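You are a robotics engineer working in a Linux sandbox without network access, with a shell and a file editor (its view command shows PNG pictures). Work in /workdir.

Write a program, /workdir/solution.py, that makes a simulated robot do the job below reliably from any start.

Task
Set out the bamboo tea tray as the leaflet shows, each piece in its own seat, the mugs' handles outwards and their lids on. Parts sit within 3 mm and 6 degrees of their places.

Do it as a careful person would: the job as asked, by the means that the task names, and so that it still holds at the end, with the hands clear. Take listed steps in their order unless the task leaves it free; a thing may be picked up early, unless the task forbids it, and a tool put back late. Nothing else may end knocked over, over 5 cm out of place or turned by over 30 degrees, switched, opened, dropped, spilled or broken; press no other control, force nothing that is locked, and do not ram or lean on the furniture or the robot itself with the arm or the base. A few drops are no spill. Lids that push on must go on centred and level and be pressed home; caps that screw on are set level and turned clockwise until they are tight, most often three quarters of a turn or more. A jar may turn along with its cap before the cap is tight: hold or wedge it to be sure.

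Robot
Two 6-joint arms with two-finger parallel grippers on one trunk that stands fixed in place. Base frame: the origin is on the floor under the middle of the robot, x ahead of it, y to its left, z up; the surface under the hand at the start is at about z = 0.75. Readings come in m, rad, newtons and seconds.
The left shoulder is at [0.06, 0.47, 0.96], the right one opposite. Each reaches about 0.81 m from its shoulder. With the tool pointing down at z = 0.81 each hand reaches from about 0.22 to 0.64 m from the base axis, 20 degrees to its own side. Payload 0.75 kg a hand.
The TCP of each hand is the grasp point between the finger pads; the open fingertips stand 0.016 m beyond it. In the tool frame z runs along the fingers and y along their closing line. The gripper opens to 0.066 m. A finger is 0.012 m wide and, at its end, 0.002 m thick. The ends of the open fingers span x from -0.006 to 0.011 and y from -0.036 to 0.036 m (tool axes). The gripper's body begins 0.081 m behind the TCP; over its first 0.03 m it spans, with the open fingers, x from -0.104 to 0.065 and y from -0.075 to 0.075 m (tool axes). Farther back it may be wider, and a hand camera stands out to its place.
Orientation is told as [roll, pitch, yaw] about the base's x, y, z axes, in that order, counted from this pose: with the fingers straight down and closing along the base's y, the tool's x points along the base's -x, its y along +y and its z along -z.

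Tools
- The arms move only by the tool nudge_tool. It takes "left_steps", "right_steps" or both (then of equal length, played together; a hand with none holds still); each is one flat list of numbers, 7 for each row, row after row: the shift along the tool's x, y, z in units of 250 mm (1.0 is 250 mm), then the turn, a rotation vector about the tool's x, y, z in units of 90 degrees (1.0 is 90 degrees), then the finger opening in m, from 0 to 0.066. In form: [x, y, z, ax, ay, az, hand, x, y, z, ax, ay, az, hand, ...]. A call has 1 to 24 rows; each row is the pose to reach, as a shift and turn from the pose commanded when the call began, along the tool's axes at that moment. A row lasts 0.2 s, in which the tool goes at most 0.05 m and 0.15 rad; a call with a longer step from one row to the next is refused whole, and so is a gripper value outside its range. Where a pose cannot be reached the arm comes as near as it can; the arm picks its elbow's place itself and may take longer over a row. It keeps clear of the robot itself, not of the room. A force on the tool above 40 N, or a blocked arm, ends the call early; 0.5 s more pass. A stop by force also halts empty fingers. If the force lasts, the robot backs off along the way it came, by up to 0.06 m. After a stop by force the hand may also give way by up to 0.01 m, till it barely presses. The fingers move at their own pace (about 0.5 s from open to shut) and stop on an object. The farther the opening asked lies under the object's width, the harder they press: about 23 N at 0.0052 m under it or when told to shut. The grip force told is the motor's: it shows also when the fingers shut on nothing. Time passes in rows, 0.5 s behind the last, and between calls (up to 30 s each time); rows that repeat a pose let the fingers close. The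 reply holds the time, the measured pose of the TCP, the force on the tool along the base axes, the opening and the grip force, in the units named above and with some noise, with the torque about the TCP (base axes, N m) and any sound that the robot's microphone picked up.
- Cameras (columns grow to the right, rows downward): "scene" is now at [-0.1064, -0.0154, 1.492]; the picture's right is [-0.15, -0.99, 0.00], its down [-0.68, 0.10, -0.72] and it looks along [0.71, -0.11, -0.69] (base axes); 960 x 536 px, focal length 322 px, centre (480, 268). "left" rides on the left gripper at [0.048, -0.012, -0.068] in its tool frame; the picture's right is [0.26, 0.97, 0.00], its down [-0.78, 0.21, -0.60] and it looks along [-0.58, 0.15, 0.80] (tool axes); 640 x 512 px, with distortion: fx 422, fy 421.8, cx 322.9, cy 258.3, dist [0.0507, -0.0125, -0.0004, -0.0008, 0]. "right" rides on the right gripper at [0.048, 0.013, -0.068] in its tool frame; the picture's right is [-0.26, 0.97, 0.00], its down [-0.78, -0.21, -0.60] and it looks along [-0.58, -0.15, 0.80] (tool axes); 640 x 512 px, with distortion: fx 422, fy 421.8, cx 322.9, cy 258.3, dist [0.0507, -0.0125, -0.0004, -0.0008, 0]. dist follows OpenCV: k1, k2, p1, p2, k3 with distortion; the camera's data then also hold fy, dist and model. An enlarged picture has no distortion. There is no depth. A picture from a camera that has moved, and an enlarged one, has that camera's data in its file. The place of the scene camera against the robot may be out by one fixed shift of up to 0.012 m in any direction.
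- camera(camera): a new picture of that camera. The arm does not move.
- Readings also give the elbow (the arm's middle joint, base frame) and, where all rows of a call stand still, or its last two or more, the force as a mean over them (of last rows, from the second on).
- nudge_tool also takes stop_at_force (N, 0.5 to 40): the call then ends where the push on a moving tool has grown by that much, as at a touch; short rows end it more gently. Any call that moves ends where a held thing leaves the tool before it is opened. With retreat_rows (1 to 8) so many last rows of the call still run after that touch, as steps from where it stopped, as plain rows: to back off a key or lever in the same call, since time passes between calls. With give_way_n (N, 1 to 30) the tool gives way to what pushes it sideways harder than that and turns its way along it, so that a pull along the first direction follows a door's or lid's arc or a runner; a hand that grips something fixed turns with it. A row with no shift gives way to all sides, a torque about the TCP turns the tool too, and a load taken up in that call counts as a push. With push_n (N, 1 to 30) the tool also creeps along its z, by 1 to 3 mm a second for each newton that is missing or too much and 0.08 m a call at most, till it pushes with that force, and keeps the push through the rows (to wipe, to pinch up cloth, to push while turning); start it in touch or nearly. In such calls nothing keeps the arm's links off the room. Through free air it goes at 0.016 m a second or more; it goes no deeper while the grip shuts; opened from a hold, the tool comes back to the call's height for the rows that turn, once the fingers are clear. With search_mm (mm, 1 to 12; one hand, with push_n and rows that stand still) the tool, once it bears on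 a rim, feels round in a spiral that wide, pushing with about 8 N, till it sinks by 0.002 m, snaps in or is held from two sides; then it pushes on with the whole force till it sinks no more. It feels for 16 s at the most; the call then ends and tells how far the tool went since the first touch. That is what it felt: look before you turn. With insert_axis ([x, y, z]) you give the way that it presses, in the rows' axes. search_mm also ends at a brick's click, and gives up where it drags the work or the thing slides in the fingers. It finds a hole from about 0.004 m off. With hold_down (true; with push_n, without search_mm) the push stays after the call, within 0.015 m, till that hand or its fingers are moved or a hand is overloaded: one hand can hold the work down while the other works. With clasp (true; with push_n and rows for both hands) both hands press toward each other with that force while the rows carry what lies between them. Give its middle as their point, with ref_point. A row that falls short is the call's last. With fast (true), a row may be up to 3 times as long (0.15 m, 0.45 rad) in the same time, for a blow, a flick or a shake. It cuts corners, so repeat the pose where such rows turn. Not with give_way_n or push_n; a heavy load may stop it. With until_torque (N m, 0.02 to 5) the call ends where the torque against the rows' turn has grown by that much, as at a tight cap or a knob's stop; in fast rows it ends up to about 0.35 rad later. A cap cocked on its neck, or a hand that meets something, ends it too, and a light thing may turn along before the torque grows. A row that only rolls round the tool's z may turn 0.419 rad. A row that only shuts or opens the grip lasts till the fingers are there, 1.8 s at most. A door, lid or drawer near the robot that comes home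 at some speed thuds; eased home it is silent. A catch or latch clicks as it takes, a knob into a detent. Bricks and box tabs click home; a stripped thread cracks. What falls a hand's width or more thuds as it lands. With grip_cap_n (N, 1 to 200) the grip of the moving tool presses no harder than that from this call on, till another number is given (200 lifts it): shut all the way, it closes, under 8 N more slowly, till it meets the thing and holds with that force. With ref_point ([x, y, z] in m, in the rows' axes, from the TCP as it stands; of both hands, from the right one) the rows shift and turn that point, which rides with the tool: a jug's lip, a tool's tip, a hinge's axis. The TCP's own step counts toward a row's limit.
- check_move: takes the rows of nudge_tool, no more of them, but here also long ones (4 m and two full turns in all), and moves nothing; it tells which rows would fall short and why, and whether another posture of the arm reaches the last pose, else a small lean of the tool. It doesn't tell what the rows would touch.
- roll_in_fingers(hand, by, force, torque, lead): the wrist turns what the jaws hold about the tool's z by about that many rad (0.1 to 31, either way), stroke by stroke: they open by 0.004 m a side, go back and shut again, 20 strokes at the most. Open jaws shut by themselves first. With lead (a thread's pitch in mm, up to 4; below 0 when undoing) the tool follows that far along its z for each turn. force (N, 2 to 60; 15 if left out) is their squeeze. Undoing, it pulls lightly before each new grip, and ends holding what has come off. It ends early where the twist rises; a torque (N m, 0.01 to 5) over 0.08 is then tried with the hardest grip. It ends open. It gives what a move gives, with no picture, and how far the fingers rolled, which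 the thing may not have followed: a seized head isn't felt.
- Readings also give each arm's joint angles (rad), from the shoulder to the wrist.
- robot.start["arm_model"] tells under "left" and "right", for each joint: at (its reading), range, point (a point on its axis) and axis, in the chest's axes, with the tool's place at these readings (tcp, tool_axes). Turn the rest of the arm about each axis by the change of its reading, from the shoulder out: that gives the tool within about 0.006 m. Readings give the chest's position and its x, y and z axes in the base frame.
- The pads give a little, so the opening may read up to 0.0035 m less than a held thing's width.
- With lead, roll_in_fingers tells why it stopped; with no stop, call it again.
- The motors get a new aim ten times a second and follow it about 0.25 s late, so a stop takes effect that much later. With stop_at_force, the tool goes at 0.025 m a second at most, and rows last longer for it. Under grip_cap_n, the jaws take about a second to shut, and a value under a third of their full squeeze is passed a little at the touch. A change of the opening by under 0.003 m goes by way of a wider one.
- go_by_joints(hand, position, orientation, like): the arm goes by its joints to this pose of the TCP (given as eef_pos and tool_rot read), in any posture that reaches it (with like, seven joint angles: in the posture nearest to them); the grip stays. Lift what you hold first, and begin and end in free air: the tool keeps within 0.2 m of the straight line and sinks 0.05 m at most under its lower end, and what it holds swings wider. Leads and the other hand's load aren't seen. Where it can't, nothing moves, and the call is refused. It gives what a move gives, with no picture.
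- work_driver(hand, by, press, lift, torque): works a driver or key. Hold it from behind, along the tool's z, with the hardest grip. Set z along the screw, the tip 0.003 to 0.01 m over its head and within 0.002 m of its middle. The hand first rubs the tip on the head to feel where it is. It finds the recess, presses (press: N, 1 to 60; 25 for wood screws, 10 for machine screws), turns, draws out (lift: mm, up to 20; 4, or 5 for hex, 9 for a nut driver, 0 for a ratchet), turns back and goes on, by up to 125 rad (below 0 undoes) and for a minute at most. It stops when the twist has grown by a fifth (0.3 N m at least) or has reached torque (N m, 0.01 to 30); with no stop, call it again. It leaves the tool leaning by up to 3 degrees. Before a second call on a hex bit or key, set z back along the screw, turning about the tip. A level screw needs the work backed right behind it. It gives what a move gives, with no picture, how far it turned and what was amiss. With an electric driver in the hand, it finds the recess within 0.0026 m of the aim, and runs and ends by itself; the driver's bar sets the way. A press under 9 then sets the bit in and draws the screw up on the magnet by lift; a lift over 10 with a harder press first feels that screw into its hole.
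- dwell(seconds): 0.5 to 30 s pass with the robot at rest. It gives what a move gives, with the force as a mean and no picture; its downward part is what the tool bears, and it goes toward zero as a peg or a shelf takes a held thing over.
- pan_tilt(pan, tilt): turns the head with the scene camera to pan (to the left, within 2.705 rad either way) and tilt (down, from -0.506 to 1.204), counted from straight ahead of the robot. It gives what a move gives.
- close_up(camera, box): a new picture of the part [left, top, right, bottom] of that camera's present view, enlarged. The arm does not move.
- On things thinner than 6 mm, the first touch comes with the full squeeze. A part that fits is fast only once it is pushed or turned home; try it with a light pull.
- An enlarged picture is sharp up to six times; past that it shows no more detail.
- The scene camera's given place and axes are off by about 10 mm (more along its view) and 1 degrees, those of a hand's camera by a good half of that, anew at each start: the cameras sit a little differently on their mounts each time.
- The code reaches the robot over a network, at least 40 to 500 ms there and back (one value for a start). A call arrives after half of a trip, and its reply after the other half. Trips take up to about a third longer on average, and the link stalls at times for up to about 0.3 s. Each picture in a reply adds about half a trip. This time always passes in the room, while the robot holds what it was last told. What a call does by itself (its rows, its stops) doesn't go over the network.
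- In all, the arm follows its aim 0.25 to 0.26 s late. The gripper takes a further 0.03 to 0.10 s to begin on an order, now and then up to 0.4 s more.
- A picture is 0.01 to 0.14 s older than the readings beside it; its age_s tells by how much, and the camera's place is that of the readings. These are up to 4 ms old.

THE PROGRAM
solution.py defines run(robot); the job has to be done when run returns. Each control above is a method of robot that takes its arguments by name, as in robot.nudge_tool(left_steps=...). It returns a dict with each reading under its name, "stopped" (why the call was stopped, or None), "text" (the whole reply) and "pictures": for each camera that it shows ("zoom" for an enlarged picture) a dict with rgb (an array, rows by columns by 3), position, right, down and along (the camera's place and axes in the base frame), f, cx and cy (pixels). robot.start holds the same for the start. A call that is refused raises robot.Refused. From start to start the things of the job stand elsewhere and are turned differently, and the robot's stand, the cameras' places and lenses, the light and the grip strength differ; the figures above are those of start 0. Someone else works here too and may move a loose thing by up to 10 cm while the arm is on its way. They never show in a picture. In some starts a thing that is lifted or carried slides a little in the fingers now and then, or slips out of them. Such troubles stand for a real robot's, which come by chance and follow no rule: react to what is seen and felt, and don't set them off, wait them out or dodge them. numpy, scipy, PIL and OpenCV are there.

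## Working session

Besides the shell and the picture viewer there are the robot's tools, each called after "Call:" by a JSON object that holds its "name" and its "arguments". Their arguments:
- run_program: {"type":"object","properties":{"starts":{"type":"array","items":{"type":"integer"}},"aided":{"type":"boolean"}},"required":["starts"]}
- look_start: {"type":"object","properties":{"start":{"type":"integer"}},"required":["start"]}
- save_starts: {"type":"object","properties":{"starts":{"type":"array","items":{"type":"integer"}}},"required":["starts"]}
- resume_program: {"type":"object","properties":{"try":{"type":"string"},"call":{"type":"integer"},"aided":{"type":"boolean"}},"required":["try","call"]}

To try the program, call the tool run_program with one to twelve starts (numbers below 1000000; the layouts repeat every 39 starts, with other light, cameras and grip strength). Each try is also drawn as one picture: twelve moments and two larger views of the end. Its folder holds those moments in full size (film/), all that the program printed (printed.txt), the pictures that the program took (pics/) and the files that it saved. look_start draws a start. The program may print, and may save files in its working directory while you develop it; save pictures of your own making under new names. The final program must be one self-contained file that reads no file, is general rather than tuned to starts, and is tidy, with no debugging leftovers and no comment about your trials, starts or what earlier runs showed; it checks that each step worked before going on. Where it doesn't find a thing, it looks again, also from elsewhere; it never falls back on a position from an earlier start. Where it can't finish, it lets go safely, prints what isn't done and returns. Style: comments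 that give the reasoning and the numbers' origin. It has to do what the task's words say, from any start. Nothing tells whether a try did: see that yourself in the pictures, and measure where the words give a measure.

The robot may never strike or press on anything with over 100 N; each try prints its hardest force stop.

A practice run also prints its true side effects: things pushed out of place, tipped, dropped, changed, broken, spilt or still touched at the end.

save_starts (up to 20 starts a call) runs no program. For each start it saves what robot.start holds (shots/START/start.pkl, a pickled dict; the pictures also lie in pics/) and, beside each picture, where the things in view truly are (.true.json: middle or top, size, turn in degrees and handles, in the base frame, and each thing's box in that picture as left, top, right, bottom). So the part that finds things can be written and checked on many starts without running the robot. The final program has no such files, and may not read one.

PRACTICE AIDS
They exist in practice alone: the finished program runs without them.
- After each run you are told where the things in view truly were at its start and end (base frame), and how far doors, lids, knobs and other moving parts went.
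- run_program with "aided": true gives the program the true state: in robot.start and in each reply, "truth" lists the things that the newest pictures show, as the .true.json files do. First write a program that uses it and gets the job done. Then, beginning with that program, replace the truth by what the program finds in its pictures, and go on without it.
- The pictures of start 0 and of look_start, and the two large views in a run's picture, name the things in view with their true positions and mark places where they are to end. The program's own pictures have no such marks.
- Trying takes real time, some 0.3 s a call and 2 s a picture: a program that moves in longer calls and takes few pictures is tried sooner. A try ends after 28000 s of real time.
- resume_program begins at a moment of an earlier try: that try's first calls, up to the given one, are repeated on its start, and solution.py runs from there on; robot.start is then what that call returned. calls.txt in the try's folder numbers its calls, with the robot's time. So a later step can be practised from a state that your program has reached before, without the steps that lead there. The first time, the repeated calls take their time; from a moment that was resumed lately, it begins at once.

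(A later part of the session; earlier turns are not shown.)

```bash
cd /workdir && cat src/k_route.py
```

```text
# --------------------------------------------------------------------------
# Routes.  A piece goes to its seat in one grip where one arm reaches both ends
# with it; else it is set down on the way, or passed from hand to hand.
# --------------------------------------------------------------------------

class Seat:
    """A piece's place, given in the frame of what carries it.

    depth: how far above its place a piece first meets the seat's rim.
    slack: how far it may be off sideways and still go in.
    drops: heights over its place at which it may be let go, once the seat guides it.
    within: how near to its place it has to be set, where the seat leaves it some 2 mm of play.
    """

    def __init__(self, name, base, place, depth, slack, drops=(0,), within=np.inf):
        self.kind, self.base, self.place = KINDS[name], base, np.array(place) * MM
        self.depth, self.slack, self.within = depth * MM, slack * MM, within * MM
        self.drops = np.array(drops) * MM
        self.rot = turn(np.sign(place[1]) * np.pi / 2 * Z) if name == "mug" else np.eye(3)
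        self.piece, self.upper = None, []
        if isinstance(base, Seat):
            base.upper.append(self)

    def is_open(self):
        """Whether its piece may still be turned to rights: that is a mug, till it carries something."""
        return self.kind.name == "mug" and not any(seat.piece for seat in self.upper)

    def carrier(self):
        return self.base.piece if isinstance(self.base, Seat) else self.base

    def pose(self):
        base = self.carrier().pose
        if isinstance(self.base, Seat):
            base = self.base.kind.aligned(base, self.base.pose())
        return base @ pose_of(self.rot, self.place)

    def aim(self):
        """Where to set its piece: in a stack, toward the axis of the mug's pocket, lest the plays add up."""
        pose, lowest = self.pose(), self
        while np.isfinite(self.within) and isinstance(lowest.base, Seat):
            lowest = lowest.base
        return shifted(pose, np.clip(0.4 * (lowest.pose() - pose)[:3, 3], -0.6 * MM, 0.6 * MM) * [1, 1, 0])

    def goals(self, route):
        """The poses in which a piece may be let go, their drops and their costs; none if something lies there."""
        likes, middle = self.kind.likes(), self.kind.mesh.middle
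        core = middle + (self.kind.skin - middle) * [0.8, 0.8, 1]
        barred = route.terrain.headroom(shifted(self.pose(), self.depth * Z)[None], core)[0, 0] < -4 * MM
        drops = np.repeat(self.drops, len(likes))
        return (shifted(np.tile(self.pose() @ likes, (len(self.drops), 1, 1)), drops[:, None] * Z), drops,
                drops / (25 * MM) + (np.inf if barred else 0))

    def holds(self, piece):
        """Whether a piece is in this seat.

        A piece that is down in its seat cannot be over 2 mm off sideways, so the tests that count
        are those of height and angle.  They are well within the task's 3 mm and 6 degrees, except
        for slim pieces, which lean by up to 4 degrees in their holes.  A piece that has passed
        is not taken out again for what may be the error of a distant look.
        """
        if not (piece.known and piece.kind is self.kind and self.carrier()):
            return False
        pose = self.pose()
        way = piece.middle - apply(pose, piece.mesh.middle)
        angle = (6.5 if self.kind.is_slim else 3.2 if self.is_open() else 4) * DEG
        errors = np.array([np.linalg.norm(way[:2]) / (3.5 * MM), way[2] / (2.4 * MM), -way[2] / (6 * MM),
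                           self.kind.apart(piece.pose, pose) / angle])
        return errors.max() < (1.3 if piece is self.piece else 1)

    def lodge(self):
        """Ties its piece to the carrier.  A glimpse past other things can lead an estimate astray;
        that is undone here, and left for the last inspection to decide."""
        piece = self.piece
        if not self.holds(piece):
            piece.put(self.kind.aligned(self.pose(), piece.pose), piece.slack(1.5 * DEG, 0.8 * MM),
                      self.carrier())
        elif piece.parent is not self.carrier():
            piece.put(piece.pose, piece.slack(1.5 * DEG, 0.8 * MM), self.carrier())
        piece.lodged = True


class Aside:
    """Stands in for a seat where a piece only has to get out of the way: off the tray, and far from a point."""

    depth = 0.0

    def __init__(self, point, distance=0.17):
        self.point, self.distance = point, distance

    def goals(self, route):
        spots, costs = route.free_spots(None, route.kind.rests[:1])
        kept = ((np.linalg.norm(spots[:, :2, 3] - self.point[:2], axis=1) > self.distance)
                & (distances(route.scene.tray.kind.solids, apply(inv(route.scene.tray.pose), spots[:, :3, 3]))
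                   > 20 * MM))
        costs += 3 * np.abs(spots[:, 1, 3] - route.piece.middle[1])  # it has to come back, too
        spots = (spots[kept][:100, None] @ route.likes).reshape(-1, 4, 4)
        return spots, np.zeros(len(spots)), np.repeat(costs[kept][:100], len(route.likes))

    @staticmethod
    def holds(piece):
        return False


class Leg:
    """One carry: the arm, its grip, the piece's pose as planned and as gripped, and where to."""

    def __init__(self, cost, side, grips, origin, tool):
        self.cost, self.side, self.origin = cost, side, origin
        self.grip, self.width, self.opening = grips.poses[0], grips.widths[0], grips.openings[0]
        self.gripped, self.first_opening = tool @ inv(self.grip), self.opening
        self.target, self.drop, self.seated, self.taker = None, 0.0, False, None


class Route:
    RELAY, HANDOVER = 2.5, 3.0  # as much as a cramped and far-stretched grip costs

    def __init__(self, scene, piece, seat, rng, without=()):
        self.scene, self.piece, self.seat, self.rng = scene, piece, seat, rng
        self.kind, self.grips = piece.kind, grips_of(piece.kind).shunning(piece.tried_grips)
        self.holder = next((arm for arm in scene.arms if arm.held is piece), None)
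        if self.holder:  # its present grip comes first, and is the only one to start with
            self.grips = Grips([inv(piece.pose) @ self.holder.pose, *self.grips.poses],
                               [self.holder.width + PAD_GIVE, *self.grips.widths], [0, *self.grips.costs])
        self.terrain = Terrain(scene, [piece, *without])
        self.likes = self.kind.likes()
        self.goals, self.drops, self.goal_costs = seat.goals(self)
        self.spots, self.spot_costs = np.zeros((0, 4, 4)), np.zeros(0)

    def rate(self, side, grips, poses, rise):
        """The cost of each grip (columns) on the piece at each pose (rows)."""
        return self.rate_tools(side, poses[:, None] @ grips.poses, grips.openings, rise)

    def rate_tools(self, side, tools, openings, rise):
        cost = effort(side, tools, rise)
        for opening in np.unique(openings):
            chosen = np.isfinite(cost) & (openings == opening)
            cost[chosen] += self.terrain.crowding(side, tools[chosen], opening)
        return cost

    def picks(self, stage):
        """Tool poses to start with (rows) for each grip (columns), their openings and each arm's costs.

        Closing fingers can also turn a loose piece a little, if they start wider apart.
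        """
        grips, pose = self.grips, self.piece.pose
        if self.holder:
            costs = {side: np.full((1, len(grips.costs)), np.inf) for side in SIDES}
            costs[self.holder.side][0, 0] = 0
            return (pose @ grips.poses)[None], grips.openings[None], costs
        poses = pose @ self.likes
        if self.kind.name == "divider" and pose[2, 2] < 0.7:  # either end may go down
            poses = np.vstack([poses, poses @ self.kind.upended])
        turns = [0 * Z]
        if stage and not self.scene.is_held_fast(self.piece):
            light = self.kind.mass < 0.1
            swivels = light and bool(self.kind.spins or pose[2, 2] < 0.7)
            ways = [7 * X, 7 * Y] + [16 * Z] * swivels + [20 * X, 20 * Y] * (light and stage > 1)
            turns += [sign * way * DEG for way in ways for sign in (1, -1)]
        square = poses[:, None] @ grips.poses @ pose_of(pos=PAD)
        tools = np.tile(square, (len(turns), 1, 1, 1))
        tools[..., :3, :3] = np.vstack([turn(way) @ square[..., :3, :3] for way in turns])
        tools = tools @ pose_of(pos=-PAD)
        angles = np.repeat(np.linalg.norm(turns, axis=1), len(poses))[:, None]
        openings = np.minimum(grips.openings + 8 * MM * (angles > 10 * DEG), WIDE_OPEN).round(4)
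        extra = grips.costs + (angles > 0) + angles / (15 * DEG)
        return tools, openings, {side: self.rate_tools(side, tools, openings, 40 * MM) + extra
                                 for side in SIDES}

    def free_spots(self, count, rests):
        """Random poses in which the piece would lie level, with room around it."""
        terrain, found = self.terrain, []
        for rest in rests:
            rot, tries = upright_turn(rest), 7000
            skin = self.kind.skin @ rot.T
            foot = skin[skin[:, 2] < skin[:, 2].min() + 1.5 * MM]
            poses = np.tile(np.eye(4), (tries, 1, 1))
            poses[:, :3, :3] = about(2, self.rng.uniform(0, 2 * np.pi, tries))
            poses[:, :2, 3] = self.rng.normal([0.36, 0], [0.1, 0.14], (tries, 2))
            poses = poses[self.scene.open_ground.ravel()[terrain.cells(poses[:, :3, 3])]][:2500]
            under = terrain.cells(spread_over(poses, foot))
            floor = terrain.levels[under, 0].max(axis=1)
            poses[:, 2, 3] = floor - skin[:, 2].min()
            room = terrain.headroom(poses, skin)
            # The foot may bridge a pocket, if it is borne near its edge in each of eight directions.
            outward = (foot - foot.mean(axis=0))[:, :2] @ circle(0, 0, 1, 8).T
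            borne = (terrain.lows[under] > floor[:, None] - 1 * MM) @ (outward >= 0.7 * outward.max(axis=0))
            good = (borne.all(axis=1) & (floor < TABLE_Z + 17 * MM) & (room[:, 3] > -1 * MM)
                    & self.scene.open_ground.ravel()[under].all(axis=1))
            cost = 0.3 * (room[:, 4] < -1 * MM) + 1.5 * (rest[2] < 0.9) + self.scene.brink(poses[:, :3, 3])
            found += list(zip(poses[good] @ pose_of(rot), cost[good]))[:count]
        return (np.array([pose for pose, _ in found]).reshape(-1, 4, 4),
                np.array([cost for _, cost in found]))

    def to_seat(self, side, grips):
        return self.rate(side, grips, self.goals, self.seat.depth + 15 * MM) + self.goal_costs[:, None]

    def lay_relays(self, useful, rests, legs):
        """Picks spots on the way, each with the cost of going on from it in up to so many legs."""
        spots, own = self.free_spots(120 if self.kind.spins else 25, rests)
        self.spots = (spots[:, None] @ self.likes).reshape(-1, 4, 4)
        grips = {side: self.grips.only(useful[side]) for side in SIDES}
        there = {side: self.rate(side, grips[side], self.spots, 40 * MM).reshape(
            len(spots), len(self.likes), len(useful[side])).min(axis=1) for side in SIDES}
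        onward = {side: self.to_seat(side, grips[side]).min(axis=0) for side in SIDES}
        for _ in range(legs):
            costs = self.RELAY + own + np.hstack([there[side] + grips[side].costs + onward[side]
                                                  for side in SIDES]).min(axis=1, initial=np.inf)
            onward = {side: np.minimum(onward[side], (there[side] + costs[:, None]).min(
                axis=0, initial=np.inf)) for side in SIDES}
        kept = np.argsort(costs)[:min(np.isfinite(costs).sum(), 60)]
        self.spots = (spots[kept, None] @ self.likes).reshape(-1, 4, 4)
        self.spot_costs = np.repeat(costs[kept], len(self.likes))

    def onward(self, side, grips):
        """The cost of each way on (rows: goals, then spots) with each grip (columns)."""
        return np.vstack([self.to_seat(side, grips),
                          self.rate(side, grips, self.spots, 40 * MM) + self.spot_costs[:, None]])

    def aim(self, leg, grip):
        """Sets a leg's target for a grip, and returns what is left of the route's cost."""
        costs = self.onward(leg.side, Grips([grip], [leg.width], [0]))[:, 0]
        row = np.argmin(costs)
        if np.isfinite(costs[row]):
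            leg.seated = row < len(self.goals) and isinstance(self.seat, Seat)
            leg.drop = self.drops[row] if leg.seated else 0.0
            leg.target = shifted(np.vstack([self.goals, self.spots])[row], -leg.drop * Z)
        return costs[row]

    def offers(self, side):
        """Tool poses in which a hand holds a piece out to the other, with their costs."""
        toward = 1 if side == "right" else -1
        rots = [turn(toward * bearing * DEG * Z) @ turn(-lean * DEG * Y) @ FINGERS_DOWN
                @ turn(roll * DEG * Z) for bearing in (60, 90) for lean in (20, 40, 60)
                for roll in range(0, 360, 30)]
        # Well over the counter, so that a piece that slips is not lost.
        x = max(0.38, self.scene.home[0] - 0.15)
        tools = np.array([pose_of(rot, np.array([x, 0, z]) - rot @ PAD)
                          for z in (0.88, 0.93) for rot in rots])
        costs = effort(side, tools) + 6 * (tools[:, 2, 3] - 0.88)
        costs[self.terrain.headroom(tools, hand_points(side, 0.03))[:, 4] < 20 * MM] = np.inf
        return tools[np.isfinite(costs)], costs[np.isfinite(costs)]

    def handover(self, side, giving, taking, limit):
        """The cheapest passing of the piece under a limit: its cost, both grips, and the poses."""
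        grips, taker, best = self.grips, other_side(side), None
        offers, offer_costs = self.offers(side)
        if not len(offers):
            return None
        takes = np.argsort(taking)[:min(np.isfinite(taking).sum(), 80)]
        spun = (self.likes[:, None] @ grips.poses[takes]).reshape(-1, 4, 4)
        takes = np.tile(takes, len(self.likes))
        for give in np.argsort(giving)[:60]:
            if giving[give] + taking.min() + self.HANDOVER + 0.5 > limit:
                break
            relative = inv(grips.poses[give]) @ spun
            near = np.flatnonzero((relative[:, 2, 2] < np.cos(65 * DEG)) & (np.linalg.norm(
                spread_over(relative, PAD[None])[:, 0] - PAD, axis=1) > 14 * MM))
            pieces = offers @ inv(grips.poses[give])
            lowest = self.terrain.headroom(pieces, self.kind.skin)[:, 4]
            costs = (effort(taker, offers[:, None] @ relative[near]) + taking[takes[near]]
                     + np.where(lowest > 15 * MM, offer_costs, np.inf)[:, None]
                     + giving[give] + self.HANDOVER)
            solids = hand_solids(side, grips.openings[give])
            for column in np.argsort(costs.min(axis=0))[:25]:
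                take, points = takes[near[column]], hand_points(taker, grips.openings[takes[near[column]]])
                if costs[:, column].min() >= limit:
                    break
                gap = distances(solids, apply(relative[near[column]], points)).min()
                if gap > 3 * MM:
                    tools = offers @ relative[near[column]]
                    total = costs[:, column] + 0.5 * (gap < 6 * MM) + np.where(
                        self.terrain.headroom(tools, points)[:, 4] > 20 * MM, 0, np.inf)
                    row = np.argmin(total)
                    if total[row] < limit:
                        limit = total[row]
                        best = limit, give, take, pieces[row], tools[row]
        return best

    def first_leg(self):
        """The first leg of the cheapest route, or None.  Longer routes are tried only at need."""
        grips, best = self.grips, None
        if not np.isfinite(self.goal_costs).any():
            return None
        seat = {side: self.to_seat(side, grips).min(axis=0) + grips.costs for side in SIDES}

        def leg_for(cost, side, grip):
            row = np.argmin(picks[side][:, grip])
            leg = Leg(cost, side, grips.only([grip]), self.piece.pose, tools[row, grip])
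            leg.first_opening = openings[row, grip]
            return leg

        for stage in range(3):
            tools, openings, picks = self.picks(stage)
            pick = {side: picks[side].min(axis=0) for side in SIDES}
            if stage:
                most = 30 if stage == 1 else 200
                useful = {side: np.unique(np.concatenate(
                    [np.argsort(cost)[:min(np.isfinite(cost).sum(), most)]
                     for cost in (pick[side], seat[side])]
                    + [self.rng.permutation(len(grips.costs))[:100 * (stage - 1)]])) for side in SIDES}
                if not self.kind.is_slim:
                    self.lay_relays(useful, self.kind.rests[:1 if stage == 1 else 3], stage)
            onward = {side: seat[side] - grips.costs for side in SIDES}
            best = None
            for side in SIDES:
                if stage:
                    onward[side][useful[side]] = self.onward(side, grips.only(useful[side])).min(axis=0)
                total = pick[side] + onward[side]
                grip = np.argmin(total)
                if total[grip] < (best.cost if best else np.inf):
                    best = leg_for(total[grip], side, grip)
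                    self.aim(best, best.grip)
            # Thin pieces do not stand by themselves; others are passed only as a last resort.
            for side in SIDES if stage > (not self.kind.is_slim) else ():
                taker = other_side(side)
                passed = self.handover(side, pick[side], onward[taker] + grips.costs,
                                       best.cost if best else 30)
                if passed:
                    cost, give, take, offered, taken = passed
                    best = leg_for(cost, side, give)
                    best.target, best.taker = offered, Leg(0, taker, grips.only([take]), offered, taken)
                    self.aim(best.taker, best.taker.grip)
            if best and best.cost < (3.5, 12, np.inf)[stage]:
                break
        return best
```

```bash
cd /workdir && nproc && grep -n -i "carton" src/*.py | cut -c1-170 && grep -n "upended\|toppled" src/*.py | cut -c1-170 && grep -n "c85[0-5] " runs/024_start78/log.txt | cut -c1-250; cat exp/mode.py; sed -n 1,200p exp/hooks.py
```

```text
2
src/c_things.py:148:def carton_kind(name, colour):
src/c_things.py:216:    stick_kind("sugar stick", CHINA), stick_kind("coffee stick", WOOD), carton_kind("red carton", RED),
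src/c_things.py:217:    carton_kind("yellow carton", YELLOW), carton_kind("green carton", GREEN))}
src/h_scene.py:7:PIECES = (["red carton", "yellow carton", "green carton", "mug", "mug", "organiser"]
src/j_grips.py:16:    if "carton" in name:
src/o_job.py:14:    cartons = [Seat(colour + " carton", organiser, (0, y, 4), 52, 0.7, (0, 8, 15, 22))
src/o_job.py:20:    return [[organiser], sticks, dividers, milk, cartons, spoons, mugs, infusers, lids]
src/c_things.py:67:        self.upended = turned_about(np.eye(4), self.mesh.middle, np.pi * X)
src/f_belief.py:122:        self.toppled = False  # by a single picture, which may mistake how it lies
src/h_scene.py:35:    """How ragged a picture is across a piece's print, and where that would be were it upended."""
src/h_scene.py:146:            piece.put(piece.pose @ piece.kind.upended, piece.nudge(1.0), piece.parent, view.camera)
src/h_scene.py:172:        unsure = own.presence < 0.6 or piece.toppled or max(piece.merit, own.merit) < SURE
src/h_scene.py:189:        own, upended = (Fit(view, piece.mesh, pose, prior, others)
src/h_scene.py:190:                        for pose in (piece.pose, piece.pose @ piece.kind.upended))
src/h_scene.py:191:        return (own.score() - upended.score()) * piece.pose[:3, 2], upended.pose
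src/h_scene.py:245:            thing.oriented, thing.toppled = self.is_held_fast(thing), fit.pose[2, 2] < 0.8
src/k_route.py:154:            poses = np.vstack([poses, poses @ self.kind.upended])
src/m_moves.py:164:        """Looks at a piece from close by; at a toppled one from three sides, to tell its top from its foot."""
src/m_moves.py:167:            view = piece.known and (piece.toppled or not look) and self.vantage(piece.middle, self.scene.arms)
src/m_moves.py:170:                if self.scene.refind(view, piece) and piece.toppled:
src/m_moves.py:171:                    favoured, upended = self.scene.weigh_ends(view, piece)
src/m_moves.py:174:                        piece.put(upended, piece.slack(4 * DEG, 2 * MM), beside=view.camera)
src/m_moves.py:177:        piece.toppled = False
src/n_carry.py:63:        piece.handled, piece.toppled = True, False
src/o_job.py:161:                      if piece.known and (piece in held if held else piece.merit >= SURE and not piece.toppled)]
1073:1442.4 c850    move r pace 30.0 miss [-0.5 -0.5  0.5] dq [-0.4 -2.2  0.9 -0.6  2.1 -2.5] F [ 1.3  1.  -1.6] w 65.7
1074:1442.4 c851   see 851_right rigmat:0.90 yelcar:0.82
1075:1442.4 c851   refind yellow carton True cpu 0.9
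1076:1442.4 c851 NOTE ends yellow carton 0.05 
1077:1446.3 c852    move r pace 30.0 miss [-1.4 -0.9  0.5] dq [-2.  -5.5  3.9 -1.5  1.8 -1.3] F [-0.4  0.  -3.2] w 65.7
1078:1446.3 c853   see 853_right rigmat:0.98 yelcar:0.92
1079:1446.3 c853   refind yellow carton True cpu 0.9
1080:1446.3 c853 NOTE ends yellow carton 0.02 
1081:1450.3 c854    move r pace 30.0 miss [-0.4  0.8  0.1] dq [ 2.7  0.3 -0.7  0.3  3.   4.4] F [-1.7 -0.6 -1.9] w 65.7
1082:1450.3 c855   see 855_right rigmat:0.88 yelcar:0.82
1083:1450.3 c855   refind yellow carton True cpu 0.8
1084:1450.3 c855 NOTE ends yellow carton -0.00 
1085:1450.3 c855 plan cpu 1.7 
1086:1450.3 c855  discord [ 0.2  1.1  0.3  0.3 -1.1  0.3] [ 0.5 -0.5 -1.2  0.7  0.5 -1.3]
1087:1450.3 c855 CARRY yellow carton [ 399.6 -473.   763.5] tilt 90 seat [0. 0. 4.] right cost 7.4 w43 pad[-1.4  0.  33.2] lean 40>40 HAND left cost 0.0 w43 pad[-1.6  0.  56.1] lean 30>59 seat drop 22 cpu 110
1088:1450.3 c855  pick
def mode(robot):
    _S['limit'] = 3500
    _run(robot)


# ===== development hooks (not part of the final program) =====
import pickle as _pk, time as _t, traceback as _tb, json as _js, glob as _gl
cv2.setNumThreads(1)
np.set_printoptions(precision=1, suppress=True, linewidth=200)
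_S = dict(log=None, t=0.0, truth=None, job=None, pic=0, calls=0)
_TN = {'bamboo':'tray','infuser mug':'mug','tea infuser':'infuser','lid':'lid','spoon':'spoon','organiser':'organiser','divider':'divider','milk':'milk','breakfast':'red carton','masala':'yellow carton','mint':'green carton','sugar':'sugar stick','coffee':'coffee stick'}
def L(*a):
    if _S['log']: print('%6.1f c%d' % (_S['t'], _S['calls']), *a, file=_S['log'], flush=True)
class _Robot:
    def __init__(s, r): s.r = r; s.start = r.start; s.Refused = r.Refused
    def __getattr__(s, n):
        f = getattr(s.r, n)
        def g(**k):
            _S['calls'] += 1
            if _S['t'] > _S.get('limit', 1e9) or os.path.exists('/workdir/STOP'): raise SystemExit('time limit')
            try: rep = f(**k)
            except s.Refused as e: L('REFUSED', n, str(e)[:200]); raise
            _S['t'] = rep.get('time', _S['t']); _S['truth'] = rep.get('truth', _S['truth']); _S['rep'] = rep
            if rep.get('stopped'): L('STOPPED', rep['stopped'])
            if n == 'nudge_tool':
                extra = [l for l in rep['text'].split('\n') if not l.startswith(('left', 'right', 'time', 'chest', 'head'))]
                if extra: L('TEXT', ' | '.join(extra)[:300])
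            return rep
        return g
def _wrap(cls, name, before=None, after=None):
    f = getattr(cls, name)
    def g(self, *a, **k):
        try: before and before(self, *a, **k)
        except Exception: L('HOOKFAIL', name, _tb.format_exc().splitlines()[-1])
        t0 = _t.process_time()
        try: r = f(self, *a, **k)
        except (Trouble, Rethink) as e:
            if not getattr(e, 'seen', 0): L('TROUBLE in' if isinstance(e, Trouble) else 'NOTE rethink in', name, e); e.seen = 1
            raise
        except SystemExit: raise
        except Exception as e:
            if not getattr(e, 'seen', 0): L('TROUBLE ValueError', _tb.format_exc()); e.seen = 1; _S['errs'] = _S.get('errs', 0) + 1; _S['limit'] *= _S['errs'] < 3
            raise
        _S['dt'] = _t.process_time() - t0
        try: after and after(self, r, *a, **k)
        except Exception: L('HOOKFAIL', name, _tb.format_exc().splitlines()[-1])
        return r
    setattr(cls, name, g)
def _short(t): return ''.join(w[:3] for w in t.name.split())
def _state(sc): return dict(things=[(t.name, t.known, t.pose.copy()) for t in sc.boards + sc.pieces], home=sc.home)
def _after_observe(sc, res, view):
    _S['pic'] += 1
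    if not hasattr(view, 'tag'): return
    L('  see', view.tag, ' '.join('%s:%.2f%s' % (_short(t), t.fit.presence, '' if x else '!') for t, x in res.items() if x is not None))
    with open('looks.pkl', 'ab') as f:
        _pk.dump(dict(_state(sc), tag=view.tag, cam=view.pose.copy(), arms=[(a.side, a.pose.copy(), a.width, a.linkage.places.copy()) for a in sc.arms]), f)
def _tag(self, v, *a, **k): v.tag = '%d_%s%s' % (_S['calls'], getattr(self, 'side', ''), 'zoom' if a and a[0] is not None else '')
def _tilt(T): return np.degrees(np.arccos(np.clip(-T[2, 2], -1, 1)))
def _legtext(l):
    return '%s cost %.1f w%.0f pad%s lean %.0f>%.0f %s' % (l.side, l.cost, l.width * 1e3, apply(l.grip, PAD) * 1e3, _tilt(l.gripped @ l.grip), _tilt(l.target @ l.grip),
        ('HAND ' + _legtext(l.taker)) if l.taker else 'seat drop %.0f' % (l.drop * 1e3) if l.seated else 'relay %s' % (l.target[:3, 3] * 1e3))
def _toseat():
    c = _S.get('carry'); P = c.seat.pose()
    return six_of(inv(P) @ c.piece.kind.aligned(c.piece.pose, P)) * [57.3, 57.3, 57.3, 1e3, 1e3, 1e3]
def _after_check(self, r, arm, piece, *a, **k):
    o = ''
    c = _S.get('carry'); leg = _S.get('leg')
    if c and c.piece is piece and leg:
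        if arm.held and leg.side == arm.side: o += ' inhand %s' % (six_of(inv(leg.grip) @ c.grip_now(arm, leg)) * [57.3, 57.3, 57.3, 1e3, 1e3, 1e3])
        if leg.seated and c.seat.carrier() and (arm.held or piece.parent is not None): o += ' toseat %s' % _toseat()
    L(' check', piece.name, r, '%.2f' % getattr(getattr(piece, 'fit', None), 'presence', -1), o, _truth(piece))
def _truth(piece):
    if not _S['truth']: return ''
    c = [t for t in _S['truth'] if any(k in t['name'] and v == piece.name for k, v in _TN.items())]
    if not c: return ''
    t = min(c, key=lambda t: np.linalg.norm(np.array(t['centre']) - piece.middle))
    return 'est-true %s tilt %.0f/%s' % ((piece.middle - t['centre']) * 1e3, np.degrees(np.arccos(piece.pose[2, 2])), t['tilt'])
def _after_move(arm, r, path, pace, free=True):
    T = arm.linkage.at(path[-1])[0]
    L('   move %s pace %.1f miss %s dq %s F %s w %.1f' % (arm.side[0], pace * 1e3, arm.miss(T) * 1e3, (path[-1] - arm.joints) * 1e3, np.array(_S['rep'][arm.side + '_wrist_force']), arm.width * 1e3))
def _dump(sc, name): _pk.dump(dict(_state(sc), clutter=sc.clutter[::3, ::3], suspected=sc.suspected[::3, ::3], ground=sc.open_ground[::3, ::3], cam=sc.camera.pose), open(name, 'wb'))
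def _after_survey(self, r):
    sc = self.scene
    L('SURVEY missing', [t.name for t in sc.boards + sc.pieces if not t.known], 'cpu %.0f' % _S['dt'])
    if not _S.get('surveyed'): _dump(sc, 'survey.pkl')
    _dump(sc, 'last_survey.pkl')
    _S['surveyed'] = 1
def _before_carry(self, leg):
    _S['carry'] = self; _S['leg'] = leg
    L(' discord', *[np.linalg.solve(a.discord.sums[:, :6], a.discord.sums[:, 6]) * 1e3 for a in self.scene.arms])
    L('CARRY', self.piece.name, self.piece.middle * 1e3, 'tilt %.0f' % np.degrees(np.arccos(self.piece.pose[2, 2])), 'seat', getattr(self.seat, 'place', np.zeros(3)) * 1e3, _legtext(leg), 'cpu %.0f' % _t.process_time())
def _before_leg(self, leg, n):
    if leg is not _S['leg'] and leg is not _S['leg'].taker: L('NOTE new leg', _legtext(leg))
    _S['leg'] = leg; L(' ' + n)
def _after_settle(arm, r, *a, **k):
    if arm.held and _S['leg'].seated: L('  settled', arm.held.name, _toseat())
def _after_review(job, r):
    now = [bool(s.piece) for s in job.seats]
    if now != _S.get('seated'): L('SEATED', ''.join('#' if x else '.' for x in now))
    _S['seated'] = now
_wrap(Scene, 'observe', after=_after_observe)
_wrap(Scene, 'enter', after=lambda s, r, v, t, f, *a: L('  found', t.name, '%.2f' % f.merit, t.middle * 1e3, 'tilt %.0f' % np.degrees(np.arccos(t.pose[2, 2])), _truth(t)))
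_wrap(Scene, 'refind', after=lambda s, r, v, p: L('  refind', p.name, r, 'cpu %.1f' % _S['dt']))
_wrap(Scene, 'refind_held', after=lambda s, r, v, p: L('NOTE refind_held', p.name, r))
_rp = Scene.read_print
def _read_print(view, piece, others):
    z = piece.pose[:3, 2].copy(); _rp(view, piece, others)
    if z @ piece.pose[:3, 2] < 0: L('NOTE upended', piece.name)
Scene.read_print = staticmethod(_read_print)
_wrap(Arm, 'view', after=_tag); _wrap(Eyes, 'zoom', after=_tag)
_wrap(Arm, 'move', after=_after_move); _wrap(Arm, 'settle', after=_after_settle)
_wrap(Arm, 'set_fingers', after=lambda a, r, o: L('   fingers %s asked %.1f read %.1f' % (a.side[0], o * 1e3, a.width * 1e3)))
_wrap(Eyes, 'check', after=_after_check); _wrap(Eyes, 'survey', after=_after_survey)
_wrap(Eyes, 'glance', after=lambda s, r: L('  glance' if r else 'NOTE glance', r, [t.name for t in s.scene.things() if t.misses], 'cpu %.1f' % _S['dt']))
_wrap(Carry, 'run', before=_before_carry)
_wrap(Carry, 'stroke', after=lambda c, h, arm, leg, goal, aside=0: L('  STROKE', c.piece.name, 'goal %.1f got %.1f' % (goal * 1e3, h * 1e3), _toseat(), 'bend %.2f wrist %.2f' % (arm.joints[2] - 0.196, arm.joints[4])))
_wrap(Moves, 'post_watcher', after=lambda m, a, *k: L('  watcher', a and a.pose[:3, 3] * 1e3, 'cpu %.1f' % _S['dt']))
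_wrap(Job, 'next_route', after=lambda s, r, seats: L('plan cpu %.1f' % _S['dt'], 'NO ROUTE %s' % [x.kind.name for x in seats] if not r else ''))
_wrap(Job, 'inspect', before=lambda s: L('NOTE inspect'), after=lambda s, v: L('NOTE votes', ' '.join('%s%+d' % (x.kind.name[:3], s.votes[x]) for x in s.seats)))
_wrap(Job, 'bring_tray', after=lambda s, r, sh: L('NOTE tray asked %.0f slid %.0f' % (sh * 1e3, s.slid * 1e3), (s.scene.tray.pose[:3, 3] - s.scene.home) * 1e3))
_wrap(Job, 'slide_tray'); _wrap(Job, 'advance')
_wrap(Job, 'set_down', before=lambda s, a: L('NOTE set_down', a.held.name))
_wrap(Job, 'clearing_route', after=lambda s, r, seats: L('NOTE clearing', r and r[0].piece.name, 'cpu %.1f' % _S['dt']))
_wrap(Scene, 'weigh_ends', after=lambda s, r, v, p: L('NOTE ends', p.name, '%.2f' % (r[0] @ p.pose[:3, 2]), _truth(p)))
_wrap(Job, 'uncovering_route', after=lambda s, r, seats: L('NOTE uncovering', r and r[0].piece.name))
_wrap(Moves, 'seek_in', after=lambda s, r, st, p: L('NOTE seek_in', p.name, r))
_wrap(Arm, 'hop', before=lambda a: L('NOTE hop', a.side, a.pose[:3, 3] * 1e3))
_wrap(Moves, 'look_for', after=lambda s, r, p: L('NOTE look_for', p.name, r))
def _b_handle(s, v, m, o): _S['mugpose'] = m.pose.copy(), m.oriented
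def _a_handle(s, r, v, m, o):
    a = np.degrees(turn_angle(_S['mugpose'][0], m.pose))
    if a > 2 or m.oriented != _S['mugpose'][1]: L('NOTE handle' if a > 8 else '  handle', 'turned %.1f' % a, m.oriented)
_wrap(Scene, 'read_handle', before=_b_handle, after=_a_handle)
_wrap(Job, 'recover', before=lambda s: L('RECOVER'))
_wrap(Job, 'review', after=_after_review)
_wrap(Job, 'begin', after=lambda s, r: _dump(s.scene, 'calibrated.pkl'))
_wrap(Moves, 'hunt', before=lambda s, w: L('NOTE hunt', [p.name for p in w if not p.known]))
_wrap(Job, '__init__', after=lambda s, *a: _S.update(job=s))
for _n in ('pick', 'pass_over', 'put_down'): _wrap(Carry, _n, before=lambda s, leg, n=_n: _before_leg(s, leg, n))
_run = run
def run(robot):
    _S['log'] = open('log.txt', 'w')
    try:
        exec(open('/workdir/exp/mode.py').read(), globals())
        mode(_Robot(robot))
    except BaseException:
        L(_tb.format_exc()); print(_tb.format_exc().splitlines()[-1])
    L('END cpu %.0f' % _t.process_time())
```

```bash
cd /workdir && sed -n 40,165p src/c_things.py; sed -n 25,60p src/h_scene.py; sed -n 128,195p src/h_scene.py; sed -n 160,180p src/m_moves.py; sed -n 10,30p src/j_grips.py
```

```text
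    inner = inner or -outer
    return (True, np.array([x, y, (low + high) / 2]) * MM,
            np.array([outer - inner, outer + inner, high - low]) * MM / 2)


class Kind:
    """What the things of one sort share.

    spins: how many turns about its z leave it alike (0 for a round thing).
    rests: the axes of its own that can point up when it lies loose.
    twins: turns that leave it so nearly alike that each has to be tried on a picture.
    inked: lines across its print; only that tells its top from its foot.
    """

    def __init__(self, name, patches, solids, colours, spins=1, rests=(Z,), mass=0.02, twins=(),
                 inked=None):
        self.name, self.solids, self.colours, self.inked = name, solids, colours, inked
        self.spins, self.rests, self.mass = spins, [unit(np.array(r, float)) for r in rests], mass
        self.mesh = Mesh(patches, valleys=name == "lid")
        self.skin = self.mesh.surface_points(max(5 * MM, self.mesh.radius / 7))
        self.girth = np.median(np.ptp(self.mesh.bounds, axis=0))
        self.is_board = self.girth > 0.2
        self.is_slim = name.endswith(("stick", "divider"))  # it does not stand by itself
        # The share of its edges that a picture usually confirms; things hide part of a board.
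        self.usual = 0.65 if self.is_board else 0.85
        self.plain = 0.25 if name == "divider" else 0.5  # edge-on, a divider shows little colour
        self.twins = [pose_of(turn(angle * DEG * Z)) for angle in twins]
        self.upended = turned_about(np.eye(4), self.mesh.middle, np.pi * X)

    def likes(self, count=24):
        """The turns in its own frame that leave it alike."""
        angles = np.linspace(0, 2 * np.pi, self.spins or count, endpoint=False)
        return np.array([pose_of(turn(a * Z)) for a in angles])

    def apart(self, a, b):
        """The angle between two orientations, leaving out the turns that change nothing."""
        if self.spins == 0:
            return float(np.arccos(np.clip(a[:3, 2] @ b[:3, 2], -1, 1)))
        return min(turn_angle(a[:3, :3] @ like[:3, :3], b) for like in self.likes())

    def aligned(self, pose, like):
        """The same thing in the same place, with its frame turned as nearly like another as can be."""
        relative = pose[:3, :3].T @ like[:3, :3]
        angle = np.arctan2(relative[1, 0] - relative[0, 1], relative[0, 0] + relative[1, 1])
        if self.spins:
            angle = np.round(angle * self.spins / (2 * np.pi)) * 2 * np.pi / self.spins
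        return pose @ pose_of(turn(angle * Z))


def tray_kind():
    groove = np.array([(-114, -8.3), (-32, -8.3), (-32, -15.2), (14, -15.2),
                       (14, 15.2), (-32, 15.2), (-32, 8.3), (-114, 8.3)])
    pockets = ([(circle(x, y, 34), 8) for x, y in MUG_POCKETS]
               + [(circle(x, y, 16.4, 28), 6) for x, y in MILK_POCKETS]
               + [(groove + [0, y], 11) for y in SPOON_GROOVES]
               + [(oblong(*ORGANISER_POCKET, 44, 156), 6)])
    patches = slab(oblong(0, 0, 240, 340, 12), 0, TRAY_TOP, BAMBOO, pockets, 19.3)
    patches += slab(oblong(70, 127, 84, 70, 4), TRAY_TOP, BLOCK_TOP, BAMBOO,
                    [(circle(x, y, 6.8, 20), TRAY_TOP + 1) for x, y in STICK_HOLES], 19.3)
    return Kind("tray", patches, [box((-120, -170, 0), (120, 170, TRAY_TOP)),
                                  box((28, 92, 0), (112, 162, BLOCK_TOP))], [BAMBOO])


def left_mat_kind():
    patches = slab(oblong(0, 0, 340, 234.5, 10), 0, MAT_TOP, FELT, step=500)
    solids = [box((-170, -117, 0), (170, 117, MAT_TOP))]
    for x, length in ((123, 28), (24.5, 20), (-37.5, 28), (-136, 20)):  # rests for the spoons
        patches += slab(oblong(x, 0, length, 23, 1), MAT_TOP, 14, FELT, step=500)
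        solids.append(box((x - length / 2, -11.5, 0), (x + length / 2, 11.5, 14)))
    return Kind("left mat", patches, solids, [FELT])


def right_mat_kind():
    patches = slab(oblong(0, 0, 310, 234.5, 10), 0, MAT_TOP, FELT, step=500)
    patches += slab(oblong(-114.5, 0, 30, 180, 5), MAT_TOP, 32, FELT,
                    [(circle(x, y, 6.8, 20), MAT_TOP + 1) for x, y in RACK_HOLES], 19.3)
    solids = [box((-155, -117, 0), (155, 117, MAT_TOP)), box((-130, -90, 0), (-99, 90, 32))]
    for x, y in DIVIDER_SLOTS:
        patches += slab(oblong(x, y, 46, 14.5, 2), MAT_TOP, 22, FELT,
                        [(oblong(x, y, 35, 5), MAT_TOP + 1)], 9.3)
        solids.append(box((x - 23, y - 7.5, 0), (x + 23, y + 7.5, 22)))
    return Kind("right mat", patches, solids, [FELT])


def stick_kind(name, colour):
    profile = [(4.4, 0), (6, 2.6), (6, 82.4), (4.4, 85)]
    inked = np.array([[(x, y, z) for z in np.linspace(54, 70, 13)] for x, y in circle(0, 0, 6, 16)])
    return Kind(name, turned(profile, colour, 20), [ring(0, 6, 0, 85)], [colour], 0, (Z, X), 0.005,
                inked=inked * MM)


def organiser_kind():
    side = [(15, -73)]
    for y in sorted(DIVIDER_GROOVES):
        side += [(15, y - 2.5), (17.5, y - 2.5), (17.5, y + 2.5), (15, y + 2.5)]
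    side = np.array(side + [(15, 73)])
    patches = slab(oblong(0, 0, 42, 154), 0, 40, WOOD, [(np.vstack([side, -side]), 4)], 7.3)
    solids = [box((15, -77, 0), (21, 77, 40)), box((-21, -77, 0), (-15, 77, 40)),
              box((-21, 73, 0), (21, 77, 40)), box((-21, -77, 0), (21, -73, 40)),
              box((-21, -77, 0), (21, 77, 4))]
    return Kind("organiser", patches, solids, [WOOD], 2, (Z, X, -Z), 0.08)


def divider_kind():
    corners = (-17, -1.75, 0), (17, 1.75, 52)
    return Kind("divider", block(*corners, BAMBOO), [box(*corners)], [BAMBOO], 2, (Y,))


def carton_kind(name, colour):
    corners = (-13.5, -21.5, 0), (13.5, 21.5, 64)
    inked = np.array([[(x, y, z) for y in np.linspace(-12, 12, 17)]
                      for x in (-13.5, 13.5) for z in (45.5, 47, 48.5)])
    return Kind(name, block(*corners, colour), [box(*corners)], [colour], 2, (Z, X, Y), inked=inked * MM)


def milk_kind():
    profile = [(13.8, 0), (14.7, 1), (17.4, 25.2), (19.5, 25.2), (19.5, 26)]
    return Kind("milk", turned(profile, [CHINA, CHINA, FOIL, FOIL], 28),
                [ring(0, 15.5, 0, 13), ring(0, 17, 13, 25), ring(0, 19.5, 24.5, 26)],
                [FOIL, CHINA], 0, (Z, (0.98, 0, 0.19), -Z), 0.015)


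def cup_patches():
    return turned([(28.3, 0), (31.9, 3.6), (34, 85), (30, 85), (28, 5)], [CHINA] * 3 + [dimmed(CHINA)])


    # Along the outline the grey levels are kept, which place it to a part of a pixel.
    darkest, lightest = cv2.erode(light, np.ones((7, 7))), widened(light, 3)
    rim = widened(ground, 2) > cv2.erode(ground, np.ones((5, 5)))
    share = np.where(rim, (light - darkest) / (lightest - darkest + 1), ground)
    view = copy.copy(views[-1])
    view.soft = np.float32(BLACK + share[..., None] * np.subtract(COUNTER, BLACK))
    return view


def print_contrasts(view, piece, bodies):
    """How ragged a picture is across a piece's print, and where that would be were it upended."""
    lines = np.array([piece.kind.inked, piece.kind.inked * [1, 1, -1] + 2 * piece.mesh.middle])
    points = apply(piece.pose, lines)
    pixels, depths = view.pixels(points), view.local(points)[..., 2]
    flat = pixels.reshape(-1, 2)
    shown = Sight(view, bodies, flat).cast(flat)[0].reshape(depths.shape) > depths - 1 * MM
    facing = unit(lines[0].mean(axis=1) * [1, 1, 0]) @ unit(apply(inv(piece.pose), view.pose[:3, 3]))
    sharp = np.linalg.norm(np.diff(pixels, axis=2), axis=-1).min(axis=(0, 2)) > 1.5
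    usable = (shown & view.inside(pixels)).all(axis=(0, 2)) & (facing > 0.5) & sharp
    if usable.sum() < 3:
        return 0.0, 0.0
    steps = [np.abs(np.diff(log_colour(view.sample(half[usable])).mean(axis=2))) for half in pixels]
    return tuple(np.median(half, axis=1).mean() for half in steps)  # a shadow's edge is a single step


class Scene:
    def __init__(self):
        self.belief = Belief()
        self.camera = Camera(self.belief)
        self.boards = [Thing(self.belief, KINDS[name]) for name in ("tray", "left mat", "right mat")]
        self.tray, self.right_mat = self.boards[0], self.boards[2]
        self.pieces = [Thing(self.belief, KINDS[name]) for name in PIECES]
        self.arms = []
        self.home = None  # where the tray was first seen
        self.clutter = self.suspected = self.open_ground = None  # by the terrain's cells; see chart

            return False
        blur = doubt + thing.nudge(0.2)
        surprise = fit.offset @ fit.info @ np.linalg.solve(np.eye(6) + blur @ fit.info, fit.offset)
        if surprise > 20:
            thing.loosen(0.6 * push)
        self.take(view, thing, fit)
        if thing.name == "mug":
            self.read_handle(view, thing, others)
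        elif thing.kind.inked is not None and not thing.oriented and not thing.lodged:
            self.read_print(view, thing, others)
        return True

    @staticmethod
    def read_print(view, piece, others):
        """Tells top from foot.  The print's contrast is 0.07 or more, a plain face's under 0.035."""
        contrasts = print_contrasts(view, piece, [piece] + others)
        piece.oriented = max(contrasts) > 2.5 * min(contrasts) + 0.03
        if piece.oriented and contrasts[1] > contrasts[0]:
            piece.put(piece.pose @ piece.kind.upended, piece.nudge(1.0), piece.parent, view.camera)

    def read_handle(self, view, mug, others):
        """Tells which way a mug's handle points; its round body fits a picture at any turn."""
        if view.focal * 10 * MM < 8 * view.local(mug.middle)[2]:  # the handle is under 8 pixels thick
            return
        others = others + [Body(CUP, mug.pose)]
        prior = spreads(np.array([0.3, 0.3, 6]) * DEG, 0.4 * MM, 45 * MM * Z)
        own = Fit(view, HANDLE, mug.pose, prior, others)
        if mug.oriented and (own.count < 0.25 * own.total or own.presence > 0.55):
            best = own
        else:
            best = max([own] + [Fit(view, HANDLE, mug.pose @ twin, prior, others) for twin in mug.kind.twins],
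                       key=Fit.score)
        if best.presence > 0.62 and best.count > max(0.25 * best.total, 35):
            turned_by = turn_vector((inv(mug.pose) @ best.pose)[:3, :3])[2]
            if abs(turned_by) > 3 * DEG:
                mug.local = mug.local @ pose_of(turn(turned_by * Z))
                mug.loosen(spreads(2 * DEG * Z, 0) + mug.nudge(0.5))
            mug.oriented = True

    def refind(self, view, piece):
        """Tries other poses of a loose piece on a close picture; tells whether it is there at all."""
        kind, piece.known = piece.kind, False
        search, fits = Search(view, self), []
        own = search.tried(kind, piece.pose, spreads(2 * DEG, 1 * MM, piece.mesh.middle))
        unsure = own.presence < 0.6 or piece.toppled or max(piece.merit, own.merit) < SURE
        for stage in range(3 * unsure):
            if max((fit.merit for fit in fits), default=0) < kind.usual - 0.05:
                fits += self.candidates([search], kind, 1, stage, piece.middle)
        best = max(fits, key=Fit.evidence, default=own)
        axis = np.outer([0, 2 * kind.mesh.middle[2]], Z)  # a mug's turn about it is left to read_handle
        spun = kind.twins and np.abs(apply(best.pose, axis) - apply(own.pose, axis)).max() < 6 * MM
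        if best.merit > 0.6 and best.presence > own.presence + 0.05 and not (spun and piece.oriented):
            own, merit = best, piece.merit
            self.enter(view, piece, best)
            piece.merit = merit
        piece.merit, piece.known = max(piece.merit, own.merit), own.presence > CONFIRMED
        return piece.known

    def weigh_ends(self, view, piece):
        """By how much a picture favours a piece's pose over the same end for end, along its own z."""
        prior, others = piece.slack(7 * DEG, 3 * MM), self.bodies(but=piece)
        own, upended = (Fit(view, piece.mesh, pose, prior, others)
                        for pose in (piece.pose, piece.pose @ piece.kind.upended))
        return (own.score() - upended.score()) * piece.pose[:3, 2], upended.pose

    def find_among(self, view, piece, poses, prior, parent):
        """Tries a piece in some poses on what carries it; tells whether it was found."""
        others = self.bodies(but=piece)
                    return True
        return False

    def examine(self, piece):
        """Looks at a piece from close by; at a toppled one from three sides, to tell its top from its foot."""
        upward = np.zeros(3)
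        for look in range(3):
            view = piece.known and (piece.toppled or not look) and self.vantage(piece.middle, self.scene.arms)
            if view:
                self.scene.observe(view)
                if self.scene.refind(view, piece) and piece.toppled:
                    favoured, upended = self.scene.weigh_ends(view, piece)
                    upward += favoured
                    if upward @ piece.pose[:3, 2] < -0.04:  # like outlines score within 0.02 of each other
                        piece.put(upended, piece.slack(4 * DEG, 2 * MM), beside=view.camera)
                        piece.oriented = False
                        self.scene.follow(view, piece)
        piece.toppled = False

    def hunt(self, wanted):
        """Looks from close by at some pieces, and over the whole counter for those not surely found."""
    The depth is how far the fingertips go beyond the point.  Sites cost more the farther
    they lie from the middle of the weight, or the less they leave to hold on to.
    """
    if "stick" in name:
        return [((0, 0, z), X, 12, 3.5, cost)
                for z, cost in ((73, 0), (62, 0.1), (52, 0.4), (42, 0.6), (30, 1))]
    if "carton" in name:
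        return ([((0, y, z), X, 27, 5, abs(y) / 40 + cost)
                 for y in (0, 11, -11) for z, cost in ((50, 0), (57, 0.3), (32, 0.3))]
                + [((0, 0, z), Y, 43, 5, cost) for z, cost in ((50, 0.1), (57, 0.4), (32, 0.3))])
    if name == "mug":
        # Too wide for the jaws, it is pinched by its wall, clear of the handle; see on_wall.
        # Toppled with its rim out of reach, it is held across its body, short of the widest place.
        return ([((0, 0, z), turn(angle * DEG * Z) @ X, 4, 3, cost)
                 for angle in range(40, 321, 20) for z, cost in ((73, 0), (77.5, 0.8))]
                + [(turn(angle * DEG * Z) @ (9.5, 0, z), turn(angle * DEG * Z) @ Y, 63, 0, cost)
                   for angle in range(90, 271, 15) for z, cost in ((36, 7), (24, 8))])
    return {
        "divider": [((x, 0, z), Y, 3.5, 5, abs(x) / 30 + (45 - z) / 40)
                    for x in (0, 8, -8) for z in (45, 34, 22)]
                   + [((0, y, 26), X, 34, 3, 2) for y in (1.5, -1.5)],
```

```bash
cd /workdir && ls runs/024_start78/pics | grep -E "^(85[0-9]|86[0-9]|87[0-9]|88[0-9]|89[0-9])_" | grep png | tr '\n' ' '; python3 - <<'E'
import cv2,glob,numpy as np
fs=[]
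for n in (851,853,855,861,879,883,885,894,895):
    f=glob.glob(f'/workdir/runs/024_start78/pics/{n}_*.png')+glob.glob(f'/workdir/runs/024_start78/pics/0{n}_*.png')
    if f:
        im=cv2.imread(f[0]); im=cv2.resize(im,(600,480)); cv2.putText(im,str(n),(5,20),0,0.7,(255,255,255),2); fs.append(im)
while len(fs)%3: fs.append(fs[0]*0)
cv2.imwrite('/workdir/tmp/a.png',np.vstack([np.hstack(fs[i:i+3]) for i in range(0,len(fs),3)]))
E
```

```text
851_right.png 852_zoom.png 853_zoom.png 855_right.png 856_zoom.png 857_zoom.png 859_right.png 860_zoom.png 863_right.png 864_zoom.png 870_right.png 871_zoom.png 873_right.png 874_zoom.png 876_right.png 877_zoom.png 879_right.png 880_zoom.png 882_right.png 883_zoom.png 885_right.png 886_zoom.png 888_right.png 889_zoom.png 892_right.png 893_zoom.png 894_zoom.png 
```

```bash
cd /workdir && grep -E " c(8[5-9][0-9]) +see" runs/024_start78/log.txt | cut -c1-100 | head -30; cat exp/ov.py; cat exp/state.py; python3 exp/ov.py 024_start78 1 0 851 853 855 861 870 880 883 895 898
```

```text
1442.4 c851   see 851_right rigmat:0.90 yelcar:0.82
1446.3 c853   see 853_right rigmat:0.98 yelcar:0.92
1450.3 c855   see 855_right rigmat:0.88 yelcar:0.82
1459.4 c859   see 859_right yelcar:0.96 rigmat:0.75
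1462.3 c861   see 861_right yelcar:0.98 rigmat:0.74
1487.5 c869   see 869_right yelcar:0.63 tra:0.94
1487.5 c870   see 870_zoom tra:0.91 org:0.82 rigmat:0.87 yelcar:0.63 sugsti:0.84 sugsti:0.81 redcar:
1491.1 c872   see 872_right yelcar:0.95 tra:0.93
1491.1 c873   see 873_zoom tra:0.91 org:0.80 rigmat:0.84 yelcar:0.68 sugsti:0.84 sugsti:0.84 redcar:
1501.6 c879   see 879_left tra:0.74 rigmat:0.88 yelcar:0.83 org:0.76 grecar:0.88 mil:0.89 mil:0.93
1501.6 c880   see 880_zoom tra:0.91 org:0.80 rigmat:0.85 yelcar:0.71 redcar:0.83 div:0.86 lid:0.69 l
1504.3 c883   see 883_left tra:0.75 rigmat:0.78 yelcar:0.79 org:0.79 mil:0.88 mil:0.91 grecar:0.82
1524.3 c894   see 894_right yelcar:0.77 tra:0.94
1524.3 c895   see 895_zoom tra:0.94 org:0.80 rigmat:0.85 yelcar:0.76 sugsti:0.84 sugsti:0.86 redcar:
1527.8 c897   see 897_right yelcar:0.81 tra:0.94
1527.8 c898   see 898_zoom tra:0.93 org:0.79 rigmat:0.85 yelcar:0.75 sugsti:0.84 sugsti:0.86 redcar:
# ov.py run k crop tag tag ... : overlays of the estimate on the program's pictures -> tmp/a.png   (tag = call number)
exec(open('/workdir/exp/dev.py').read(),globals()); src('a_geom','c_mesh','c_things','d_view','e_kin','f_belief','g_search','h_scene','i_arm')
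def looks(run):
    out={}
    with open('/workdir/runs/%s/looks.pkl'%run,'rb') as f:
        while True:
            try: d=pickle.load(f)
            except Exception: return out
            out[int(d['tag'].split('_')[0])]=d
def picfile(run,n):
    calls=[int(l.split()[0]) for l in open('/workdir/runs/%s/calls.txt'%run) if l.split()[-1] in ('camera','close_up')]
    g=sorted([f for f in glob.glob('/workdir/runs/%s/pics/*.png'%run) if '/000_' not in f],key=lambda f:int(os.path.basename(f).split('_')[0]))
    assert len(g)==len(calls),(len(g),len(calls)); return g[calls.index(n)]
class Cam:
    def __init__(s,p): s.pose=p
def scene_of(run,d):
    v=View(load(picfile(run,int(d['tag'].split('_')[0]))),Cam(d['cam']))
    B=[]
    for n,k,p in d['things']:
        if k: b=Body(KINDS[n].mesh,p); B.append((n,b))
    F=[Body(finger_mesh(round(max(w,0),4)),p) for s,p,w,pl in d['arms']]
    V=[Body(HANDS[s],p,True) for s,p,w,pl in d['arms']]+[Body(finger_root_mesh(round(w,3)),p,True) for s,p,w,pl in d['arms']]
    return v,B,F,V
if __name__=='__main__':
    run,k,crop=sys.argv[1],float(sys.argv[2]),sys.argv[3]; L=looks(run); ims=[]
    for t in sys.argv[4:]:
        raw=t.endswith('r'); d=L[int(t.rstrip('r'))]; v,B,F,V=scene_of(run,d); bs=[b for n,b in B]
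        im=draw(v,[] if raw else bs+F,bs+F+V,k,spacing=4)
        if crop!='0':
            w,h=map(int,crop.split('x')); c=v.size/2
            if 'zoom' not in d['tag']: c=v.pixels(apply([p for s,p,_,_ in d['arms'] if s in d['tag']][0],PAD))
            a=np.clip(c-[w/2,h/2],0,v.size-[w,h]); a=(a*k).astype(int); im=im[a[1]:a[1]+int(h*k),a[0]:a[0]+int(w*k)].copy()
        cv2.putText(im,d['tag'],(4,14),0,0.5,(0,255,255)); ims.append(im)
    sheet('/workdir/tmp/a.png',ims,1930)
# state.py : helper; job_at(run, call) gives a Job with the estimate at a look, and the last chart
import sys; _argv=sys.argv; __name__='x'
exec(open('/workdir/exp/t_plan.py').read())
os.environ['CAL']='1'
def looks(run):
    out={}
    with open('/workdir/runs/%s/looks.pkl'%run,'rb') as f:
        while True:
            try: d=pickle.load(f)
            except Exception: return out
            out[int(d['tag'].split('_')[0])]=d
def job_at(run,n,last=False):
    L=looks(run); n=max(k for k in L if k<=n)
    job=job_from(run); sc=job.scene
    if last:
        d=pickle.load(open('/workdir/runs/%s/last_survey.pkl'%run,'rb'))
        sc.clutter,sc.suspected,sc.open_ground=(np.kron(x,np.ones((3,3),x.dtype)) for x in (d['clutter'],d['suspected'],d['ground']))
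    for t,(nm,k,p) in zip(sc.boards+sc.pieces,L[n]['things']):
        if k: t.put(p,np.eye(6)*1e-8); t.merit=1
        else: t.known=False
    job.review(); return job
def terrain_pic(sc,centre,half=0.15,k=4,gain=2500,name='a'):
    c=((np.array(centre[:2])-Terrain.CORNER)/0.002).astype(int); r=int(half/0.002)
    h=Terrain(sc).levels[:,0].reshape(Terrain.SHAPE)[max(c[0]-r,0):c[0]+r,max(c[1]-r,0):c[1]+r][::-1,::-1]
    cv2.imwrite('/workdir/tmp/%s.png'%name,cv2.resize(cv2.applyColorMap(np.uint8(np.clip((h-0.75)*gain,0,255)),cv2.COLORMAP_TURBO),None,fx=k,fy=k,interpolation=0))
```

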